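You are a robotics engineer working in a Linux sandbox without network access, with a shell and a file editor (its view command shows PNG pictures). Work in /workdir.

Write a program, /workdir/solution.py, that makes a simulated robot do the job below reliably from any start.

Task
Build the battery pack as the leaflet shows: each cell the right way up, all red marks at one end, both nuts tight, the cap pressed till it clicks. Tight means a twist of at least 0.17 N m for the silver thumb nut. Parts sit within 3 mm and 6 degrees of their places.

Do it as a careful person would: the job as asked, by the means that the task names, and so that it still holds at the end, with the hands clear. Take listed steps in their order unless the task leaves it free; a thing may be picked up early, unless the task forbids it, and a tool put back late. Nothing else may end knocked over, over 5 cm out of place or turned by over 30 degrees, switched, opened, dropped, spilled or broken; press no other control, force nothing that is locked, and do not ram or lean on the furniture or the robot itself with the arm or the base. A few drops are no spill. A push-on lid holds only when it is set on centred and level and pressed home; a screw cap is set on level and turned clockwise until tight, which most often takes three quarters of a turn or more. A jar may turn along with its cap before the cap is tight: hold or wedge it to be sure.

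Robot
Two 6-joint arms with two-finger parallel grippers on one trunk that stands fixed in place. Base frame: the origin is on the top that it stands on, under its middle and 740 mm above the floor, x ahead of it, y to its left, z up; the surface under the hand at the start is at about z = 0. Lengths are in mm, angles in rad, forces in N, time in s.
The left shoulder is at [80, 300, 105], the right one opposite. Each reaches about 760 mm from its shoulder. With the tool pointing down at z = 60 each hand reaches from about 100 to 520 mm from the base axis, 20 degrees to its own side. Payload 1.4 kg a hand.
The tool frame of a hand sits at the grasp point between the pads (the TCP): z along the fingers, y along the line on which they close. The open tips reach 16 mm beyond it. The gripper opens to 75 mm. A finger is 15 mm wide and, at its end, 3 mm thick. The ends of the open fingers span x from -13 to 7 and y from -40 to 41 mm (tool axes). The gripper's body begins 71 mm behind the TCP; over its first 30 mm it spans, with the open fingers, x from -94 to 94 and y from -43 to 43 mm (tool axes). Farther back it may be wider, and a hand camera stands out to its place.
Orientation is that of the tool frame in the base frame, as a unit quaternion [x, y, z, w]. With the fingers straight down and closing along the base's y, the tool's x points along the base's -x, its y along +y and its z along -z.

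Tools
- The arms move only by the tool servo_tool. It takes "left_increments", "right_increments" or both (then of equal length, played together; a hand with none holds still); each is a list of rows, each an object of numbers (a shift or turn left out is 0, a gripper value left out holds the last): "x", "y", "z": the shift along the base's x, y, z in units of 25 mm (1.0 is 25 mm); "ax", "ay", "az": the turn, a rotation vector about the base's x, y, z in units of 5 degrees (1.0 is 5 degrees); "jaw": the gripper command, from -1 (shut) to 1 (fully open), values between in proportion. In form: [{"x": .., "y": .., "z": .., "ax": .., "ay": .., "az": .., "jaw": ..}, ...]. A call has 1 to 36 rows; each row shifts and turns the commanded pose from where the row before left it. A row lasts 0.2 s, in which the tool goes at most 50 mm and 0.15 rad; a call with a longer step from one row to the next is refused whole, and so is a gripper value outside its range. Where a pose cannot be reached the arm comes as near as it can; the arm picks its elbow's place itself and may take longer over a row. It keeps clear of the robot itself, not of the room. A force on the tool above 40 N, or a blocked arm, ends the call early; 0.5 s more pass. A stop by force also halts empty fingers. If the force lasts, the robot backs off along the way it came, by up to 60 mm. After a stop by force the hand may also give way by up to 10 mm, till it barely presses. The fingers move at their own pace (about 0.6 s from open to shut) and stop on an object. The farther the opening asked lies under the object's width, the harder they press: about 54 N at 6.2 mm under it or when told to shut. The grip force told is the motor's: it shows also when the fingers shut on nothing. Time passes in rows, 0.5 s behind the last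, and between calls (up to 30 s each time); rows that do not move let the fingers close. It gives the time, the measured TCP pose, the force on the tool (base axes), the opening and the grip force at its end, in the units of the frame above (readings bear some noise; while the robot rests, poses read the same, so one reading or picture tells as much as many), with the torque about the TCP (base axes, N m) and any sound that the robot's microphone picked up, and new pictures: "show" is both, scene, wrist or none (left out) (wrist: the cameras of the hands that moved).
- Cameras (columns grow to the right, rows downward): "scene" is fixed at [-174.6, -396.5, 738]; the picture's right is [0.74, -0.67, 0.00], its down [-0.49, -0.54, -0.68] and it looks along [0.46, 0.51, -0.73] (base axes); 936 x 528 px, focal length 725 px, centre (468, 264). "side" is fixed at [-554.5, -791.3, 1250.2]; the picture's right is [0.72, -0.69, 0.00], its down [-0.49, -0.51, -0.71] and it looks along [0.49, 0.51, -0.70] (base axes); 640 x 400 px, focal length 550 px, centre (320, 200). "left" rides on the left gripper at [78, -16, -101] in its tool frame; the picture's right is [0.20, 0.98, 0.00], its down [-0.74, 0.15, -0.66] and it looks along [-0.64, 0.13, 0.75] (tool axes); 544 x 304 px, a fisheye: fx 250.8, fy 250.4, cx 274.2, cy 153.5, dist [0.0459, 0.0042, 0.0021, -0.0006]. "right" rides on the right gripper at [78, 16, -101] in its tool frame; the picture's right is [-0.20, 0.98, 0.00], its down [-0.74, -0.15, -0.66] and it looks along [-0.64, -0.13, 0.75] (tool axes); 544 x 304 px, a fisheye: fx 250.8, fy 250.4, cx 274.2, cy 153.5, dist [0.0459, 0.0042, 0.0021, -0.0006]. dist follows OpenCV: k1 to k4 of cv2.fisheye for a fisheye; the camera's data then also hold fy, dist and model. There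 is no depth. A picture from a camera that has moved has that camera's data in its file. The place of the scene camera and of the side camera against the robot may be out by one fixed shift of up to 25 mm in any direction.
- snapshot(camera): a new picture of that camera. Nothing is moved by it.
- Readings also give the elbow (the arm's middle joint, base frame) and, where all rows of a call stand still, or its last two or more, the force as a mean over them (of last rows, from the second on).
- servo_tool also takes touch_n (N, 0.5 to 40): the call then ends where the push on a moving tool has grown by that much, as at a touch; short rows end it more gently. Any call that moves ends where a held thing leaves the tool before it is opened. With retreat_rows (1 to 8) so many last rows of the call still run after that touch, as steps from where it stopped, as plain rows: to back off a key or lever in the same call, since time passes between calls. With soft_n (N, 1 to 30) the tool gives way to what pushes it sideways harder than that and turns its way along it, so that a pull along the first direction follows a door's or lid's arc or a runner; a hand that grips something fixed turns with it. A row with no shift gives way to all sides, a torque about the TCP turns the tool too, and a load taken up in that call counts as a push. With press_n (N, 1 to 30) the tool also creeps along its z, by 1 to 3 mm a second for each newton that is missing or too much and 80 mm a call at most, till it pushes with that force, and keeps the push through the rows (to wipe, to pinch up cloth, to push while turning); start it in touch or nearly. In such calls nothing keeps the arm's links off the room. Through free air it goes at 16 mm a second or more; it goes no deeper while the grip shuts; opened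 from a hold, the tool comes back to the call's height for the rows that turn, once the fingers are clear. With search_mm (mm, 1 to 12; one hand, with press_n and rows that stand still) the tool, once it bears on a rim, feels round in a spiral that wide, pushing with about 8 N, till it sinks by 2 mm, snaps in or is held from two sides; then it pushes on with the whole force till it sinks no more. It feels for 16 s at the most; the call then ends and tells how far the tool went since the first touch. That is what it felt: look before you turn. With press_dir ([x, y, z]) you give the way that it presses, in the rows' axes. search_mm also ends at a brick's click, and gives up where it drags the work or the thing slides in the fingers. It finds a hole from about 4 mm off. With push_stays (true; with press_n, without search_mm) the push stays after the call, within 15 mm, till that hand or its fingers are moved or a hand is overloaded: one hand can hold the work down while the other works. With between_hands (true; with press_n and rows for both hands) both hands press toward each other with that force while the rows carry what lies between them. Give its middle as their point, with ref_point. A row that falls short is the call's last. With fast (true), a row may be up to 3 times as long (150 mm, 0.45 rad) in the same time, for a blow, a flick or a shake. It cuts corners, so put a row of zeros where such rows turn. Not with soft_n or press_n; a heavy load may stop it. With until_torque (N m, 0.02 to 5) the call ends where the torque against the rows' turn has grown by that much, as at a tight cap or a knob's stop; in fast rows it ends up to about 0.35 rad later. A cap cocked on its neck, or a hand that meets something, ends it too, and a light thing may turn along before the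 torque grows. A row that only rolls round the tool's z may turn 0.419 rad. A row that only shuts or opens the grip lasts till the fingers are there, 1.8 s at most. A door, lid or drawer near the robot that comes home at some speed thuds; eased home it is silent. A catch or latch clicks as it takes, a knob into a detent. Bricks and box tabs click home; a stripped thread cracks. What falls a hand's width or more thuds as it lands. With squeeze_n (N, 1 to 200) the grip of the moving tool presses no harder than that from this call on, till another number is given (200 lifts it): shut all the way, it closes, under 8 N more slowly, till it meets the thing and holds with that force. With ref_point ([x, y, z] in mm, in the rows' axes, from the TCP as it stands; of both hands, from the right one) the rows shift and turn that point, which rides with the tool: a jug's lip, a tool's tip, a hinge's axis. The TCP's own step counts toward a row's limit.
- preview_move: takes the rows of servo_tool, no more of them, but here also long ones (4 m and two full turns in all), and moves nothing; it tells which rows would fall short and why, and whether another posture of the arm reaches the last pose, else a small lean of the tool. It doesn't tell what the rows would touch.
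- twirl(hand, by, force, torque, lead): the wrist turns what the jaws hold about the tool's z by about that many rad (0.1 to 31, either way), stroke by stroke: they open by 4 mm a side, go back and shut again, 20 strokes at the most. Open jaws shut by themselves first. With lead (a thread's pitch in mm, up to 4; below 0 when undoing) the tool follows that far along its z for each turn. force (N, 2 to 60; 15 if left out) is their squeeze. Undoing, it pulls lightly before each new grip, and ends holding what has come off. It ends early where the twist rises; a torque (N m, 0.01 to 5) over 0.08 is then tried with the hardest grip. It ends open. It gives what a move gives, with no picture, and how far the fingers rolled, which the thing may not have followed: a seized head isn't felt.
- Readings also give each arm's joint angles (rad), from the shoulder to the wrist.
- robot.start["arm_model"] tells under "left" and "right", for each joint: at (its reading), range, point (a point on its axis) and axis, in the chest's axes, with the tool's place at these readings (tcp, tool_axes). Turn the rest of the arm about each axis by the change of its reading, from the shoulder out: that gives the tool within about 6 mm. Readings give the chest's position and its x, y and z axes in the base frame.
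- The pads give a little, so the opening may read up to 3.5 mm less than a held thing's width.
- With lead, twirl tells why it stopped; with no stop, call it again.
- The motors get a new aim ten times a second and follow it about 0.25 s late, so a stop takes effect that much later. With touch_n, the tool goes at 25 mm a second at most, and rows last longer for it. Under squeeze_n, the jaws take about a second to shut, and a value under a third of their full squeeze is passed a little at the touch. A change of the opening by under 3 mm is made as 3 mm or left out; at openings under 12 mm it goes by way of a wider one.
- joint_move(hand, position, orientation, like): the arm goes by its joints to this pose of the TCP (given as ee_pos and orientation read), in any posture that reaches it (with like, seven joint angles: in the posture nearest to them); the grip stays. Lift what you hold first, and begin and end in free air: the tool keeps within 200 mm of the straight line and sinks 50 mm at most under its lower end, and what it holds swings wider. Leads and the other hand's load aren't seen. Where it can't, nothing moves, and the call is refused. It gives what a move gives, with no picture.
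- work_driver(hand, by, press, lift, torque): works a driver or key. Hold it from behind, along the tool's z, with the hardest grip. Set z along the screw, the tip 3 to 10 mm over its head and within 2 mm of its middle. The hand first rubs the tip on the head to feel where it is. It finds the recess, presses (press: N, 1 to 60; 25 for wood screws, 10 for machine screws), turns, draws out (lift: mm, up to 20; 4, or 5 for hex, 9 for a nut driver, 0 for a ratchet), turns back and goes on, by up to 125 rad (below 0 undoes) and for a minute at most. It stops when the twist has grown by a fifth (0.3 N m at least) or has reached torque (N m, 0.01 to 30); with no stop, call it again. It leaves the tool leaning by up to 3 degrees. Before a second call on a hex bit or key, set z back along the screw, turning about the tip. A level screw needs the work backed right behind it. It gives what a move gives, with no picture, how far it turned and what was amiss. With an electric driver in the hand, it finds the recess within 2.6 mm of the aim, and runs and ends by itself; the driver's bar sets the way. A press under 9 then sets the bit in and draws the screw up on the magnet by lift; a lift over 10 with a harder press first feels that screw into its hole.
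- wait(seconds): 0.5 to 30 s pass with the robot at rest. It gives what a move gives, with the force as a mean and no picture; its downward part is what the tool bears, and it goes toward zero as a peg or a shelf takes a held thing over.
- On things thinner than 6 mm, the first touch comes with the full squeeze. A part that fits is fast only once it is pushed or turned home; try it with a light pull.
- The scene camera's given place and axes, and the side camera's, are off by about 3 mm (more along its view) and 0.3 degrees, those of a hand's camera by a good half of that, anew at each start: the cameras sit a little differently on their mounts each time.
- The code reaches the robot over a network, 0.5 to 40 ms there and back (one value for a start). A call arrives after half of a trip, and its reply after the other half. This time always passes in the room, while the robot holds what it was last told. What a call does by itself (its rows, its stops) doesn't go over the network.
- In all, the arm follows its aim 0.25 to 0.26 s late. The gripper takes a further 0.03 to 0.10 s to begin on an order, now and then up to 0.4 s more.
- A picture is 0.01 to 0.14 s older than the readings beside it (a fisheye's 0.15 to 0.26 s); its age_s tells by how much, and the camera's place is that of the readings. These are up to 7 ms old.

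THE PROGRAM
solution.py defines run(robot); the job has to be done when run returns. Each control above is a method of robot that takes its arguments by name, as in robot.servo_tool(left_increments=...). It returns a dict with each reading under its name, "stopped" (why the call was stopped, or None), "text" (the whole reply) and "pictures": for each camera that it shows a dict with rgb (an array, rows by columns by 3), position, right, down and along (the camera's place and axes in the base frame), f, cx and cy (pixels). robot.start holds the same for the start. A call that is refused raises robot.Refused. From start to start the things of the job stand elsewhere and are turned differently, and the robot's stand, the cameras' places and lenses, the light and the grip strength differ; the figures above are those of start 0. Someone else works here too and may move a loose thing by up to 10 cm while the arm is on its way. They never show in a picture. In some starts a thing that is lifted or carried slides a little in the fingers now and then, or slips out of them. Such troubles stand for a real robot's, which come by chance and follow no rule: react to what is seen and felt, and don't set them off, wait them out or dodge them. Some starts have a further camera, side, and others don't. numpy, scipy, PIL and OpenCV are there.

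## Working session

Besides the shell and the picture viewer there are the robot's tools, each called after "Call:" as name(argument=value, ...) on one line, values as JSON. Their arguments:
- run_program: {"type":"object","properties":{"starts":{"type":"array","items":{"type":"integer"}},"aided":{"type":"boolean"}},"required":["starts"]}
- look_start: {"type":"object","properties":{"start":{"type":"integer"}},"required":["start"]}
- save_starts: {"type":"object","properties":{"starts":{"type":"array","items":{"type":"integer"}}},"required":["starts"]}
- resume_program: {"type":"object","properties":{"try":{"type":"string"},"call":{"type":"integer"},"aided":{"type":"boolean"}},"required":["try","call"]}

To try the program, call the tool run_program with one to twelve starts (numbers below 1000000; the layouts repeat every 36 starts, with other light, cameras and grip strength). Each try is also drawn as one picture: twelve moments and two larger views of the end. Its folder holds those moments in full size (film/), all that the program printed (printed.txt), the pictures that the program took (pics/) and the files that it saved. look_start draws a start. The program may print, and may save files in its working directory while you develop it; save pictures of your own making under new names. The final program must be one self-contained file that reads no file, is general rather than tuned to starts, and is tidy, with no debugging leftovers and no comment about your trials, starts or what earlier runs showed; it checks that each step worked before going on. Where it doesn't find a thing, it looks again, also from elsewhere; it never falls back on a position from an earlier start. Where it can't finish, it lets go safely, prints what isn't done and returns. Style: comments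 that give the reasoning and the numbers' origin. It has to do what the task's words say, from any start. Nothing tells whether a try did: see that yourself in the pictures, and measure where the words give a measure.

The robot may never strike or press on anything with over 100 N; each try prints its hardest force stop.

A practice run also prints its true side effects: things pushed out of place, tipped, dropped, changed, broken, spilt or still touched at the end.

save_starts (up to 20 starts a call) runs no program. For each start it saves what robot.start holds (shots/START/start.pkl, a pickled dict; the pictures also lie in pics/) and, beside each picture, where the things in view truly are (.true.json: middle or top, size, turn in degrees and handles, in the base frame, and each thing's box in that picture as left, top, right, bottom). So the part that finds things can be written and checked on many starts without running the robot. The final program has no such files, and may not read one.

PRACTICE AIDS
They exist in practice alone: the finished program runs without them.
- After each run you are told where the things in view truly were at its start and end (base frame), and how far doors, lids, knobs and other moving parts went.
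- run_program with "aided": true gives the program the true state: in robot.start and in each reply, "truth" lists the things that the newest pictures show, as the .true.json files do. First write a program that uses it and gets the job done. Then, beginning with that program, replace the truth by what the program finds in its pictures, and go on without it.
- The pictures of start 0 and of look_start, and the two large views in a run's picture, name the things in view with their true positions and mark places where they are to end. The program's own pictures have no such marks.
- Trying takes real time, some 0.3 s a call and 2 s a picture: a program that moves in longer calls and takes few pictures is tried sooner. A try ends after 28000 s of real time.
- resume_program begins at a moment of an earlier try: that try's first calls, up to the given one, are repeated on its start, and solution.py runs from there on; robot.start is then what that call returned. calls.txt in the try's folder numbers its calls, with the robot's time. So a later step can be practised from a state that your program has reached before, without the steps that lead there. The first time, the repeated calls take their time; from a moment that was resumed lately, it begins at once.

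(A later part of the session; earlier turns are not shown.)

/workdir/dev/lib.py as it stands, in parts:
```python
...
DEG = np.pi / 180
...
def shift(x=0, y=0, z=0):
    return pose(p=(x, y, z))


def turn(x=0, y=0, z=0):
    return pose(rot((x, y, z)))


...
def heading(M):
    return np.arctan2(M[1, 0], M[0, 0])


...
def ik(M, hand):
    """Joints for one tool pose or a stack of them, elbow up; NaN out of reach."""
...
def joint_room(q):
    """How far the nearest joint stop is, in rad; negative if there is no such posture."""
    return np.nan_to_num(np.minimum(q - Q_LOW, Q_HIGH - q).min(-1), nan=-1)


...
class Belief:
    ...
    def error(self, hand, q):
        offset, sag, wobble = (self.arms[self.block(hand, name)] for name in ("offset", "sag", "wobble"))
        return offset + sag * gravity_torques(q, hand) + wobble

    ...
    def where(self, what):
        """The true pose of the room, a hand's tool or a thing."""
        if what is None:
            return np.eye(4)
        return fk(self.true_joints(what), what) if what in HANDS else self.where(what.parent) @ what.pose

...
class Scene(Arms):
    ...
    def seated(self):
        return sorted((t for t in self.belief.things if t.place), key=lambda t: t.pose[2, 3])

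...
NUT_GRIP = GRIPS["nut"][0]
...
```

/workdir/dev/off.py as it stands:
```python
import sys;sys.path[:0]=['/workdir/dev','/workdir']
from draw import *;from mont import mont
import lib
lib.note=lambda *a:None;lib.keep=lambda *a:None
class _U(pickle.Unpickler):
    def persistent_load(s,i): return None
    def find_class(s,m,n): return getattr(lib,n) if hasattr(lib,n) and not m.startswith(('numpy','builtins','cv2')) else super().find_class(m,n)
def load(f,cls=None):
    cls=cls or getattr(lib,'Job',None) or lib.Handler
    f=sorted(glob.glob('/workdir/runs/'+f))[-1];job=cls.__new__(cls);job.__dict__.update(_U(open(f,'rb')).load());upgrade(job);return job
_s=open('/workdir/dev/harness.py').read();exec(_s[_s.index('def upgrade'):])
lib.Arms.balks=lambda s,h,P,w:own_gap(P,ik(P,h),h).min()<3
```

```bash
cd /workdir && cat src/60_motion.py; grep -E "^ ?(117[3-9]|118[0-5])\b" runs/047_start72/calls.txt | cut -c1-300; grep -E "^1184 " runs/047_start72/trace.txt; ls runs/047_start72/film runs/047_start72/keep | tail -40
```

```text
# ------------------------------------------------------------------ motion

ROW_TIME = 0.2
ROW_SHIFT, ROW_TURN = 46, 0.14          # just under what a row may do
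FULL_OPEN = 75


class Stuck(Exception):
    """A move or a step cannot go on as it was planned."""


class Lost(Stuck):
    """A part is not where it was believed to be."""


class Wedged(Lost):
    """A part lies so that the fingers cannot get round it."""

    def __init__(self, thing):
        super().__init__(f"no hand can get at the {thing.kind}")
        self.thing = thing


def gap(bodies, points, limit=20.0):
    """The least distance from the bodies to the points, up to a limit."""
    for M, solid in bodies:
        off = points - carry(M, solid.centre)
        near = points[np.einsum("ij,ij->i", off, off) < (solid.radius + max(limit, 0)) ** 2]
        if len(near):
            limit = min(limit, solid.distance((near - M[:3, 3]) @ M[:3, :3]).min())
    return limit


ARM_SKINS = {solid: solid.skin(9) for solid in
             [s for _, s in FINGERS + list(ARM_BODY)] + HAND_BODY + list(CAMERA_BOX.values())}

# The robot's mast stands on a foot at the origin and leans back by 23 degrees.
MAST = np.concatenate([prism(0, 0, 58, (0, 60), 16).skin(8),
                       carry(shift(z=60) @ turn(y=-23 * DEG), prism(0, 0, 30, (0, 500)).skin(14))])


class Room:
    """What one arm has to keep clear of; the other arm as it stands, or in the posture `beside`."""

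    def __init__(self, arms, hand, but=(), beside=None):
        belief, other = arms.belief, OTHER[hand]
        self.hand = hand
        clouds = [carry(belief.where(t), t.shape.skin) for t in belief.things if t not in (*but, *belief.family(hand))]
        near = arm_solids(belief.true_joints(other) if beside is None else beside, other, arms.width(other))
        near.append((link_poses(belief.true_joints(hand), hand)[0], ARM_BODY[0][1]))
        clouds += [carry(M, ARM_SKINS[solid]) for M, solid in near] + [MAST]
        land = np.c_[MAP_XY[::2, ::2].reshape(-1, 2), arms.ground[::2, ::2].ravel()]
        self.wood = land[land[:, 2] == WOOD_TOP]
        self.hard = np.concatenate(clouds + [land[(land[:, 2] > 0) & (land[:, 2] != WOOD_TOP)]])

    def clearance(self, q, width, load=(), wood=False):
        """The room left round the arm at true joints q; the fingertips may reach the table."""
        bodies = arm_solids(q, self.hand, width)[2:]
        tool = fk(q, self.hand)
        points = self.wood if wood else self.hard
        points = points[np.abs(points[:, :2] - tool[:2, 3]).max(1) < 330]
        tips = [b for b in bodies if b[1].corners[:, 2].max() == TIP]
        bulk = [b for b in bodies if b[1].corners[:, 2].max() != TIP]
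        lowest = min(carry(M, solid.corners)[:, 2].min() for M, solid in bulk)
        # Far from the fingertips the shapes and their places are less sure, hence the 2 mm.
        return gap(tips + [(tool @ M, solid) for M, solid in load], points, min(gap(bulk, points), lowest + 4) - 2)


def backed(tool, by, hand, up=EZ):
    """Tool poses drawn back upward, but in the plane of their fingers. Far out, the wrist comes to its stop as
    the hand rises; there the fingers tip outward, which eases the wrist by nearly twice that angle."""
    y, out = tool[..., :3, 1], tool.copy()
    out[..., :3, 3] += by * unit(up - (y @ up)[..., None] * y)
    q = np.nan_to_num(ik(out, hand)).reshape(-1, 6)
    tip = 0.6 * ramp(by, 5, 15) * np.maximum(q[:, 3:4] - Q_HIGH[3] + 0.14, 0)
    tips = Rotation.from_rotvec(tip * np.c_[np.sin(q[:, 0]), -np.cos(q[:, 0]), 0 * tip]).as_matrix()
    out[..., :3, :3] = tips.reshape(y.shape + (3,)) @ out[..., :3, :3]
    return out


def row(a, b):
    step = np.r_[(b - a)[:3, 3] / 25, rotvec(b @ inv(a)) / (5 * DEG)]
    return dict(zip(("x", "y", "z", "ax", "ay", "az"), step.tolist()))


def jaw(width):
    return float(np.clip(2 * width / FULL_OPEN - 1, -1, 1))


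def eased(count):
    """Fractions of a way for so many rows, gentle at both ends."""
    t = np.arange(1, count + 1) / count
    return 0.35 * t + 0.65 * (0.5 - 0.5 * np.cos(np.pi * t))


class Arms:
    """Moves the two arms, to true poses, and keeps the belief in step with the readings."""

    def __init__(self, robot):
        self.robot, self.reply = robot, robot.start
        self.belief = Belief(robot.start)
        self.aims = {hand: read_pose(robot.start, hand) for hand in HANDS}      # where the rows have left off
        self.ground = np.zeros(MAP_XY.shape[:2])
        self.grasps = {}        # each hand's width as it last shut on a part
        self.failures = 0       # in the step at hand

    def width(self, hand):
        return self.reply[hand + "_gripper_width"]

    def held(self, hand):
        return next((t for t in self.belief.things if t.parent == hand), None)

    def load(self, hand):
        thing = self.held(hand)
        return [(thing.pose, solid) for solid in thing.shape.solids] if thing else []

    def call(self, tool, **arguments):
        try:
            self.reply = getattr(self.robot, tool)(**arguments)
        except self.robot.Refused as refusal:
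            raise Stuck(f"{tool} was refused: {refusal}") from refusal
        self.belief.follow({hand: read_joints(self.reply, hand) for hand in HANDS})
        for hand, thing in zip(HANDS, map(self.held, HANDS)):
            # A part that leaves one hand as the other shuts on it may well be held by that one.
            if thing and self.width(hand) < self.grasps[hand] / 2 and "squeeze_n" not in arguments:
                self.aims = {h: read_pose(self.reply, h) for h in HANDS}
                self.belief.hand_to(thing, None, spread(20, 20, 20, 9, 9, 9))
                self.belief.forget(thing)
                raise Lost(f"the {thing.kind} slipped from the fingers")
        return self.reply

    def balks(self, hand, poses, width):
        """Asks the robot whether it would stop the hand for its own body at true poses, or 5 mm nearer to it."""
        nearer = shift(*5 * unit(arm_base(hand) - poses[0, :3, 3])[:2])
        goals = np.array([q - self.belief.error(hand, q) for q in ik(nearer @ poses[::-1], hand)])
        path = [self.aims[hand]] + [fk(q, hand) for q in [*np.linspace(self.belief.joints[hand], goals[0], 9), *goals]]
        rows = [dict(row(a, b), jaw=jaw(width)) for a, b in zip(path, path[1:])]
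        try:
            return "robot's body" in self.robot.preview_move(**{hand + "_increments": rows})["text"]
        except self.robot.Refused:
            return True

    def play(self, paths, widths=None, **options):
        """Runs poses, as the readings would give them, as rows. Returns why it stopped early, or None."""
        count = max(map(len, paths.values()))
        for first in range(0, count, 36):
            arguments = {}
            for hand, path in paths.items():
                rows = arguments[hand + "_increments"] = []
                for M in (list(path) + [path[-1]] * (count - len(path)))[first:first + 36]:
                    rows.append(row(self.aims[hand], M))
                    self.aims[hand] = M
                if hand in (widths or {}):
                    rows[0]["jaw"] = jaw(widths[hand])
            reply = self.call("servo_tool", **arguments, **options)
            short = "out of reach" in reply["text"]
            for hand in paths:
                if reply["stopped"] or short or "press_n" in options or "soft_n" in options:
                    self.aims[hand] = read_pose(reply, hand)
            if reply["stopped"] or short:
                return reply["stopped"] or "out of reach"
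        return None

    def as_read(self, hand, M):
        """The joint readings at which the tool truly has this pose."""
        q = ik(M, hand)
        if joint_room(q) < -0.06:
            raise Stuck("a pose is out of reach")
        return q - self.belief.error(hand, q)

    def joint_rows(self, hand, postures, pace=1.0):
        knots = np.array([ik(self.aims[hand], hand)] + list(postures))
        knots[0] = self.belief.joints[hand] if np.isnan(knots[0]).any() else knots[0]
        fine = np.concatenate([np.linspace(a, b, 12, endpoint=False) for a, b in zip(knots, knots[1:])] + [knots[-1:]])
        poses = [fk(q, hand) for q in fine]
        effort = np.cumsum([0] + [max(np.linalg.norm((b - a)[:3, 3]) / ROW_SHIFT,
                                      np.linalg.norm(rotvec(b @ inv(a))) / ROW_TURN, 1e-6)
                                  for a, b in zip(poses, poses[1:])])
        at = effort[-1] * eased(int(1.42 * effort[-1] / pace) + 2)
        return [fk(q, hand) for q in np.stack([np.interp(at, effort, column) for column in fine.T], 1)]

    def route(self, hand, goal, width):
        """True postures that lead to a goal posture with room to spare."""
        room, start, load = Room(self, hand), self.belief.true_joints(hand), self.load(hand)

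        def clear(q):
            low = min([carry(fk(q, hand) @ M, s.corners)[:, 2].min() for M, s in load] + [fk(q, hand)[2, 3] - TIP])
            return min(room.clearance(q, width, load), low - WOOD_TOP + 12, own_gap(fk(q, hand), q, hand))

        def tightest(way, floor):
            least = 20
            for a, b in zip([start] + way, way):
                for q in np.linspace(a, b, int(np.abs(b - a) @ (24, 22, 20, 12, 10, 6)) + 2)[1:]:
                    # Near its ends a way need have no more room than they have.
                    ends = [c - 1.5 + 12 * np.abs(q - end).max() for end, c in ((start, first), (goal, last))]
                    least = min(least, clear(q) - min(12, *ends))
                    if least < floor:
                        return least
            return least

        def raised(q, by):
            return np.clip(q - by * np.array([0, 0.55, 0.45, 0, 0, 0]), Q_LOW + 0.15, Q_HIGH - 0.25)

        def drawn(q):
            back = ik(backed(fk(q, hand), 45, hand), hand)
            return back if joint_room(back) > 0.05 else raised(q, 0.15)

        first, last = clear(start), clear(goal)
        ways = [[goal], [drawn(start), drawn(goal), goal]] + [
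            [raised(start, a), raised(goal, b), goal] for a, b in ((0.15, 0.15), (0.35, 0.35), (0.35, 0), (0, 0.35), (0.6, 0.6))]
        ways.append([drawn(start), raised(drawn(start), 0.25), raised(drawn(goal), 0.25), drawn(goal), goal])
        best, best_way = -np.inf, None
        for i in range(100):
            if i < len(ways):
                way = ways[i]
            else:       # none of the plain ways will do, so the best one is bent at random
                vias = best_way[:-1] or np.linspace(start, goal, 4)[1:3]
                way = [raised(q + RNG.normal(0, RNG.choice((0.04, 0.1, 0.25)), 6), 0) for q in vias] + [goal]
            # With the wrist over the base, the robot would swing the arm round the other way.
            if all(np.linalg.norm((link_poses(q, hand)[4][:3, 3] - arm_base(hand))[:2]) > 60 for q in way[:-1]):
                best, best_way = max((best, best_way), (tightest(way, best), way), key=lambda b: b[0])
            if best >= (-1 if i < len(ways) - 1 else -4):
                break
        if best < -7:
            raise Stuck("there is no free way for the arm")
        return best_way

    def travel(self, hand, goal, width=None):
        """Goes through free air to a true pose or posture."""
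        goal = ik(goal, hand) if goal.ndim == 2 else goal
        if joint_room(goal) < -0.06:
            raise Stuck("a pose is out of reach")
        for _ in range(3):
            way = self.route(hand, goal, max(self.width(hand), width or 0))
            postures = [np.clip(q - self.belief.error(hand, q), Q_LOW + 0.01, Q_HIGH - 0.01) for q in way]
            stop = self.play({hand: self.joint_rows(hand, postures)}, None if width is None else {hand: width})
            if stop != "out of reach":
                break
        if stop:
            raise Stuck(f"the {hand} arm stopped on its way: {stop}")

    def line(self, hand, goal, speed):
        """Rows straight from where the rows left off to a pose in reading terms, at so many mm a second."""
        start = self.aims[hand]
        count = max(np.linalg.norm((goal - start)[:3, 3]) / (speed * ROW_TIME),
                    1.5 * np.linalg.norm(rotvec(goal @ inv(start))) / ROW_TURN)
        return [blend(start, goal, t) for t in eased(int(count) + 1)]

    def glide(self, hand, goal, speed=70, width=None, **options):
        """Goes straight to a true pose. Returns why it stopped early, or None."""
        rows = self.line(hand, fk(self.as_read(hand, goal), hand), speed)
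        return self.play({hand: rows}, None if width is None else {hand: width}, **options)

    def settle(self, hand, goal, tolerance=1.0, tries=5, reach=20):
        """Friction leaves the tool a millimetre or two off. Small steps work that off, sideways above all,
        for the held part or else the fingertips, out to `reach` from their middle."""
        held = self.held(hand)
        tip = np.array([0, 0, TIP]) if held is None else held.pose[:3, 3]
        for _ in range(tries):
            now = self.belief.where(hand)
            off, turned = carry(now, tip) - carry(goal, tip), rotvec(now @ inv(goal))
            if np.linalg.norm(off[:2]) + reach * abs(turned[2]) < tolerance and abs(off[2]) < max(tolerance, 1.3):
                return True
            step = self.aims[hand] @ exp(0.7 * log(inv(now) @ goal))
            if joint_room(ik(step, hand)) < 0.005 or self.play({hand: [step]}):
                break
        return False

    def jaws(self, hand, width, **options):
        for _ in range(2):
            if not self.play({hand: [self.aims[hand]] * 2}, {hand: width}, **options):
                break
        return self.width(hand)

    def look(self, *hands):
        self.play({hand: [self.aims[hand]] for hand in hands}, show="wrist")
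        views = [View(self.reply, hand) for hand in hands]
        for view in views:
            self.belief.aim(view)
        return views
1173 2104.6 s servo_tool
1174 2110.2 s servo_tool
1175 2111.3 s servo_tool
1176 2118.0 s servo_tool
1177 2118.8 s servo_tool
1178 2119.5 s servo_tool
1179 2120.6 s servo_tool
1180 2121.8 s servo_tool
1181 2123.1 s servo_tool
1182 2131.6 s servo_tool
1183 2132.7 s servo_tool
1184 2133.6 s servo_tool
1185 2141.7 s servo_tool
1184 t2133.6 attempt>back_off>withdraw>glide n5  r[277.1, -2.9, 116.3] F[1, 5, 1] w11.7  right hand out of reach, approached as far as the arm can: row 2 (row 2: joint 6 at its end (1 is at the shoulder); short by 10.0 mm and 0.035 rad)
runs/047_start72/film:
00_0s.png
01_64s.png
02_119s.png
03_224s.png
04_345s.png
05_565s.png
06_777s.png
07_1009s.png
08_1245s.png
09_1535s.png
10_1894s.png
11_2327s.png

runs/047_start72/keep:
0023_s1.pkl
0130_s2.pkl
0235_s3.pkl
0364_s4.pkl
0393_s5.pkl
0422_s6.pkl
0467_s7.pkl
0502_s8.pkl
0532_s9.pkl
0559_s10.pkl
0606_s11.pkl
0645_s12.pkl
0701_s13.pkl
0757_s14.pkl
0796_s15.pkl
0824_s16.pkl
0851_s17.pkl
0876_s18.pkl
0910_s19.pkl
1047_s20.pkl
1074_s21.pkl
1148_s22.pkl
1248_s23.pkl
1287_s24.pkl
```

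```bash
cd /workdir && cat dev/xrun.py dev/harness.py dev/all.py dev/sub.py build.py; cat src/10_geometry.py | sed -n 95,194p
```

```text
def run(robot):
    job,res=begin(robot,Job)
    if not res: job.step=0
    steps=job.steps();times=[]
    try:
        while job.step<min(len(steps),LAST):
            note('STEP',job.step,steps[job.step][0]);t=job.reply['t'];c=time.process_time()
            job.attempt(*steps[job.step][1:])
            job.step+=1;keep(job,f's{job.step}');times.append(round(job.reply['t']-t))
        print('built' if job.step==len(steps) else 'ended',job.reply['t'],'cpu',round(time.process_time()),'MB',__import__('resource').getrusage(0).ru_maxrss>>10)
    except Stuck as e: print('STOPPED at',job.step,steps[job.step][0],e)
    except Over: print('OUT OF TIME at',job.step,steps[job.step][0]);return note('times',times)
    note('times',times)
    if LAST>2: job.attempt(job.finish)
import pickle,os,sys,time,json,traceback
np.set_printoptions(precision=2,suppress=True,linewidth=170)
cv2.setNumThreads(1)
try:
    import ctypes
        for _n in ('openblas_set_num_threads','scipy_openblas_set_num_threads64_','scipy_openblas_set_num_threads','openblas_set_num_threads64_'):
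            if hasattr(ctypes.CDLL(_l),_n): getattr(ctypes.CDLL(_l),_n)(1)
except Exception: pass
CAP=3200
class Tap:
    """dev wrapper: counts calls, logs replies"""
    def __init__(s,robot,n=0): s._r=robot;s.start=robot.start;s.Refused=robot.Refused;s.n=n;s.f=open('trace.txt','w')
    def __getattr__(s,name):
        def f(**k):
            r=getattr(s._r,name)(**k);s.n+=1
            if (r.get('t') or 0)>CAP: raise Over
            if name=='preview_move': s.f.write(f"{s.n} preview {r['text'][:150]}\n");return r
            extra=[l for l in r['text'].split('\n') if l.split(':')[0].split('_')[0] not in('t','left','right','chest position','chest axes') and 'joints allow' not in l and 'picture' not in l]
            hs=[h for h in HANDS if h+'_increments' in k or k.get('hand')==h]
            who='>'.join(fr.name for fr in traceback.extract_stack()[:-1] if fr.name not in('run','call','play','<module>') and 'solution' in fr.filename)
            s.f.write(f"{s.n} t{r.get('t')} {who} n{len(k.get(hs[0]+'_increments',[]))} { {a:b for a,b in k.items() if 'incr' not in a} or ''} "+' '.join(f"{h[0]}{np.round(r[h+'_ee_pos'],1).tolist()} F{np.round(r[h+'_contact_force']).astype(int).tolist()} w{r[h+'_gripper_width']}" for h in hs)+f" {r['stopped'] or ''} {' | '.join(extra)}\n");s.f.flush()
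            return r
        return f
TAP=[None]
def note(*a):
    t=' '.join(str(x) for x in a);TAP[0].f.write('   # '+t+'\n');TAP[0].f.flush()
_observe=Belief.observe
def _obs(self,view,thing,*a,**k):
    self.aim(view);M0=self.where(thing);C0=view.camera;cov=self.cov.copy()
    J=self.jacobian(thing)-adjoint(inv(M0)@view.camera)@self.camera_jacobian(view.hand);prior=J@self.cov@J.T+fit_floor(thing.shape,carry(inv(M0),C0[:3,3]))
    bl=[(self.where(t),t.kind) for t in self.things if t is not thing]
    f=_observe(self,view,thing,*a,**k)
    if TAP[0] and 'survey' not in [fr.name for fr in traceback.extract_stack()]:
        d=log(inv(M0)@f.pose);os.makedirs('fits',exist_ok=True);n=TAP[0].n;i=len(os.listdir('fits'))
        note(f"fit{i} {view.hand[0]} {thing.kind} q{f.quality:.2f} n{f.count} {'ok' if f.good else 'BAD'} d{np.round(d[:3],1).tolist()} {np.round(d[3:]/DEG,1).tolist()} sd{np.round(np.sqrt(np.diag(prior))[:3],1).tolist()}")
        v={k:x for k,x in view.__dict__.items() if k not in('unhidden','robot','rgb')};v['camera']=C0;v['rgb']=cv2.imencode('.png',view.rgb)[1]
        pickle.dump(dict(v=v,kind=thing.kind,guess=M0,prior=prior,pose=f.pose,bl=bl,q=f.quality,n=n,held=thing.parent if thing.parent in HANDS else None,true={h:self.true_joints(h,view.joints[h]) for h in HANDS}),open(f'fits/{i:03d}.pkl','wb'))
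    return f
Belief.observe=_obs
class _P(pickle.Pickler):
    def persistent_id(s,o):
        if isinstance(o,Tap): return 'robot'
class _U(pickle.Unpickler):
    def persistent_load(s,i): return TAP[0]
    def find_class(s,m,n): return globals()[n] if n in globals() and not m.startswith(('numpy','builtins','cv2')) else super().find_class(m,n)
def keep(job,tag):
    import types
    m=sys.modules.setdefault(Belief.__module__,types.ModuleType(Belief.__module__))
    for k,v in list(globals().items()):
        if isinstance(v,type): setattr(m,k,v)
    st=dict(job.__dict__);st['reply']={k:v for k,v in st['reply'].items() if k!='pictures'};st['ground']=st['ground'].astype(np.float32)
    os.makedirs('keep',exist_ok=True);_P(open(f'keep/{TAP[0].n:04d}_{tag}.pkl','wb')).dump(st)
def begin(robot,cls):
    """fresh start, or the kept state named in /workdir/resume.txt if this is a resumed try"""
    if robot.start['t']<0.5: TAP[0]=Tap(robot);return cls(TAP[0]),False
    f=open('/workdir/resume.txt').read().strip();TAP[0]=Tap(robot,int(os.path.basename(f)[:4]))
    job=cls.__new__(cls);job.__dict__.update(_U(open(f,'rb')).load());upgrade(job);return job,True
def upgrade(job):
    for t in job.belief.things:
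        if t.place: t.place=next(p for p in PLACES if (p.kind,p.x,p.y)==(t.place.kind,t.place.x,t.place.y))
    b=job.belief
    if not hasattr(job,'raised'): job.raised={t:carry(b.where(t),t.shape.corners) for t in job.loose() if t.kind in SLABS and (carry(b.where(t),t.shape.corners)-t.shape.corners)[:,2].max()>6};job.bare=job.bare.astype(np.uint8);[fill(job.bare,c,1) for c in job.raised.values()]
    if len(b.arms)==48:
        b.arms=np.insert(b.arms,[24]*6+[48]*6,0)
        for ax in (0,1): b.cov=np.insert(b.cov,[24]*6+[48]*6,0,ax)
        for i in [*range(24,30),*range(54,60)]: b.cov[i,i]=1e-4
        for t in b.things: t.slot=slice(t.slot.start+12,t.slot.stop+12)
LAST=99
def sub(p,*pairs):
    p='/workdir/src/'+p if not p.startswith('/') else p
    s=open(p).read()
    for a,b in pairs:
        assert s.count(a)==1,(p,s.count(a),a)
        s=s.replace(a,b)
    open(p,'w').write(s)
def cut(p,a,b,new):
    p='/workdir/src/'+p;s=open(p).read();i=s.index(a);j=s.index(b,i) if b else len(s)
    open(p,'w').write(s[:i]+new+s[j:])
import glob,sys,shutil
src=''.join(open(f).read().rstrip('\n')+'\n\n\n' for f in sorted(glob.glob('/workdir/src/*.py'))).rstrip('\n')+'\n'
open('/workdir/dev/lib.py','w').write(src)
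if len(sys.argv)>1:
    if sys.argv[1]=='final': open('/workdir/solution.py','w').write(src)
    else: open('/workdir/solution.py','w').write(src+'\n\n'+''.join(open(f).read()+'\n' for f in sys.argv[1:]))
print(src.count('\n'),'lines')

def grid(*axes):
    return np.stack(np.meshgrid(*axes, indexing="ij"), -1).reshape(-1, len(axes)).astype(float)


# -------------------------------------------------------------- kinematics
# Link lengths and joint ranges are those of robot.start["arm_model"]. The
# joints are base, shoulder, elbow, wrist pitch, wrist yaw and roll.

Q_LOW = np.array([-2.5, -1.536, -1.536, -1.536, -1.536, -2.06])
Q_HIGH = np.array([2.5, 2.06, 1.483, 1.536, 1.536, 2.06])
JOINT_AXIS = (2, 1, 1, 1, 2, 0)
LINK_SHIFT = ((0, 0, 0), (20, 0, 0), (0, 0, 264), (245, 0, 60), (74, 0, 0), (0, 0, 0))
TOOL = pose(rot((0, np.pi / 2, 0)), (166.3, 0, -44))
DOWN = turn(y=np.pi)


def arm_base(hand):
    return np.array([60, 300 * SIDE[hand], 105.0])


def link_poses(q, hand):
    """The six links' poses and, last, the tool's."""
    M, out = pose(p=arm_base(hand)), []
    for angle, axis, step in zip(q, JOINT_AXIS, LINK_SHIFT):
        M = M @ pose(rot(np.eye(3)[axis] * angle), step)
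        out.append(M)
    return out + [M @ TOOL]


def fk(q, hand):
    return link_poses(q, hand)[-1]


def ik(M, hand):
    """Joints for one tool pose or a stack of them, elbow up; NaN out of reach."""
    R = M[..., :3, :3]
    wrist = M[..., :3, 3] - R @ np.array([44, 0, 166.3]) - arm_base(hand)
    base = np.arctan2(wrist[..., 1], wrist[..., 0])
    c, s = np.cos(base), np.sin(base)
    ahead = c * R[..., 0, 2] + s * R[..., 1, 2]
    yaw = np.arcsin(np.clip(c * R[..., 1, 2] - s * R[..., 0, 2], -1, 1))
    pitch = (np.arctan2(-R[..., 2, 2], ahead) + np.pi / 2) % (2 * np.pi) - np.pi / 2
    u = np.hypot(wrist[..., 0], wrist[..., 1]) - 20 - 74 * np.cos(pitch)
    v = wrist[..., 2] + 74 * np.sin(pitch)
    upper, fore = 264, np.hypot(245, 60)
    cosine = (u * u + v * v - upper ** 2 - fore ** 2) / (2 * upper * fore)
    bend = np.arccos(np.where(np.abs(cosine) < 0.985, cosine, np.nan))
    shoulder = np.arctan2(u, v) - np.arctan2(fore * np.sin(bend), upper + fore * np.cos(bend))
    elbow = bend - np.arctan2(245, 60)
    up = np.stack([c * np.sin(pitch), s * np.sin(pitch), np.cos(pitch)], -1)
    roll = np.arctan2((up * R[..., :, 1]).sum(-1), -(up * R[..., :, 0]).sum(-1))
    return np.stack([base, shoulder, elbow, pitch - shoulder - elbow, yaw, roll], -1)


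def joint_room(q):
    """How far the nearest joint stop is, in rad; negative if there is no such posture."""
    return np.nan_to_num(np.minimum(q - Q_LOW, Q_HIGH - q).min(-1), nan=-1)


# The robot stops a hand that comes near its own arm. These balls (tool axes: x, y, z, radius), kept off the
# axes of upper arm and base, give that limit within about 10 mm, as preview_move tells it.
HAND_BALLS = np.array([(0, 40, -15, 60), (0, -40, -15, 60), (-45, 38, -65, 78), (-45, -38, -65, 78), (81, 0, -116, 68)])


def own_gap(M, q, hand):
    """How far the hand is from that limit, for one tool pose and its joints or stacks of them."""
    balls = HAND_BALLS[:, :3] @ np.swapaxes(M[..., :3, :3], -1, -2) + M[..., None, :3, 3] - arm_base(hand)
    out = np.stack([np.cos(q[..., :1]), np.sin(q[..., :1]), 0 * q[..., :1]], -1)
    upper = np.sin(q[..., 1:2, None]) * out + np.cos(q[..., 1:2, None]) * (0, 0, 1)
    along = np.clip(((balls - 20 * out) * upper).sum(-1, keepdims=True), 0, 264)
    to_arm = np.linalg.norm(balls - 20 * out - along * upper, axis=-1)
    to_base = np.linalg.norm(balls - np.clip(balls, (0, 0, -76), 0), axis=-1) - 8
    return np.nan_to_num((np.minimum(to_arm, to_base) - HAND_BALLS[:, 3]).min(-1), nan=-99)


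def joint_twists(q, hand):
    """The twist of the tool, in its own axes, for a unit turn of each joint."""
    *links, tool = link_poses(q, hand)
    return np.stack([adjoint(inv(tool) @ L)[:, 3 + axis] for L, axis in zip(links, JOINT_AXIS)], 1)


# Rough centres of mass (mm, link axes) and masses (kg): they only give the sag its shape.
LINK_MASSES = ((1, (0, 0, 132), 1.2), (2, (120, 0, 50), 1.0), (3, (55, 0, 30), 0.45),
               (4, (10, 0, 0), 0.4), (5, (85, 0, -10), 0.7))


def gravity_torques(q, hand):
    links, torque = link_poses(q, hand), np.zeros(6)
    for k, centre, mass in LINK_MASSES:
        at = carry(links[k], centre)
        for j in range(1, k + 1):
            arm, axis = at - links[j][:3, 3], links[j][:3, JOINT_AXIS[j]]
            torque[j] += 0.00981 * mass * (arm[0] * axis[1] - arm[1] * axis[0])
    return torque


def read_pose(reply, hand):
    return pose(Rotation.from_quat(reply[hand + "_orientation"]).as_matrix(), reply[hand + "_ee_pos"])
```

```bash
cd /workdir && grep -E "^1198 " runs/047_start72/trace.txt | cut -c150-; grep -h -c "out of reach" runs/047_*/trace.txt | tr '\n' ' '; grep -h "out of reach" runs/04[3-7]_*/trace.txt | sed -E 's/^[0-9]+ t[0-9.]+ //; s/ n[0-9]+ .*(left|right) hand out/ \1 out/' | cut -c1-230 | sed 's/attempt>//;s/of reach, approached as far as the arm can//' | head -40; ./py - <<'E'
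import sys;sys.path[:0]=['/workdir/dev','/workdir']
from off import *
j=load('047_start72/keep/*_s22.pkl')
b=j.belief
print(b.error('right',b.joints['right'])/DEG, b.where(j.case)[:3,3], heading(b.where(j.case))/DEG)
nut=[t for t in j.seated() if t.kind=='nut']
for n in nut: print(b.where(n)[:3,3])
x,y,z=b.where(nut[0])[:3,3] if b.where(nut[0])[1,3]<b.where(nut[1])[1,3] else b.where(nut[1])[:3,3]
for a in range(312,540,20):
    M=shift(x,y,z)@turn(z=a*DEG)@NUT_GRIP.tool;q=ik(M,'right');r=q-b.error('right',q)
    print(a,q.round(2),r.round(2),joint_room(q).round(3),joint_room(r).round(3))
E
```

```text
reach, approached as far as the arm can: row 7 (row 7: joint 4 at its end (1 is at the shoulder); short by 4.0 mm and 0.087 rad)
0 3 0 0 0 0 0 8 0 0 0 0 run_down>screw>travel right out : row 3 (row 3: joint 6 at its end (1 is at the shoulder); short by 3.0 mm and 0.052 rad)
fit>bring>fetch>take>close_in>glide right out : row 3 (row 3: the arm would meet the robot's body; short by 5.0 mm and 0.0 rad)
fit>bring>fetch>take>close_in>settle right out : row 1 (row 1: the arm would meet the robot's body; short by 7.0 mm and 0.0 rad)
run_down>let_go>park>travel right out : row 17 (row 17: joint 4 at its end (1 is at the shoulder); short by 9.0 mm and 0.035 rad) | stops so far: 1, the hardest at 40 N
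back_off>withdraw>glide right out : row 2 (row 2: joint 6 at its end (1 is at the shoulder); short by 10.0 mm and 0.035 rad)
survey>look_round>both right out : row 7 (row 7: joint 4 at its end (1 is at the shoulder); short by 4.0 mm and 0.087 rad)
   # FAILED the arms stopped while looking round: out of reach
run_down>screw>sweep left out : row 25 (row 25: the arm would meet the other arm; short by 0.0 mm and 0.122 rad)
   # stroke 168 out of reach [-0.08, -0.06, 0.07] 95.7
run_down>screw>sweep left out : row 1 (row 1: the arm would meet the other arm; short by 1.0 mm and 0.052 rad)
   # stroke 0 out of reach [-0.05, 0.06, 0.01] 95.7
run_down>screw>sweep left out : row 24 (row 24: the arm would meet the other arm; short by 0.0 mm and 0.105 rad)
   # stroke 164 out of reach [0.1, 0.33, 0.02] 95.3
run_down>screw>sweep left out : row 1 (row 1: the arm would meet the other arm; short by 0.0 mm and 0.07 rad)
   # stroke 0 out of reach [0.02, 0.28, 0.02] 95.3
[ 0.96  0.69 -0.22  1.36 -1.65  0.77] [245.29  53.45   0.03] 110.14306733211329
[224.74 109.85  93.13]
[265.85  -2.84  94.14]
312 [ 0.85  0.32 -0.07  1.32 -0.    1.69] [ 0.83  0.3  -0.06  1.3   0.03  1.67] 0.215 0.237
332 [ 0.85  0.37 -0.15  1.34 -0.    1.34] [ 0.83  0.36 -0.14  1.32  0.03  1.33] 0.194 0.216
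352 [ 0.87  0.43 -0.23  1.36 -0.    1.01] [ 0.85  0.42 -0.22  1.34  0.03  0.99] 0.171 0.193
372 [ 0.89  0.48 -0.29  1.39 -0.    0.68] [ 0.87  0.46 -0.29  1.37  0.03  0.67] 0.149 0.171
392 [ 0.92  0.51 -0.34  1.4  -0.    0.36] [ 0.91  0.5  -0.34  1.38  0.03  0.35] 0.133 0.154
412 [ 0.96  0.53 -0.37  1.41 -0.    0.05] [ 0.94  0.51 -0.36  1.39  0.03  0.04] 0.126 0.147
432 [ 1.    0.52 -0.35  1.41  0.   -0.26] [ 0.98  0.5  -0.35  1.39  0.03 -0.27] 0.129 0.151
452 [ 1.03  0.49 -0.31  1.39  0.   -0.58] [ 1.01  0.48 -0.31  1.37  0.03 -0.59] 0.143 0.165
472 [ 1.06  0.45 -0.25  1.37  0.   -0.9 ] [ 1.04  0.43 -0.25  1.35  0.03 -0.91] 0.164 0.185
492 [ 1.08  0.39 -0.17  1.35  0.   -1.23] [ 1.06  0.38 -0.17  1.33  0.03 -1.24] 0.187 0.208
512 [ 1.08  0.33 -0.09  1.33  0.   -1.57] [ 1.07  0.32 -0.09  1.31  0.03 -1.58] 0.209 0.231
532 [ 1.08  0.28 -0.02  1.31  0.   -1.93] [ 1.06  0.26 -0.01  1.29  0.03 -1.94] 0.133 0.12
```

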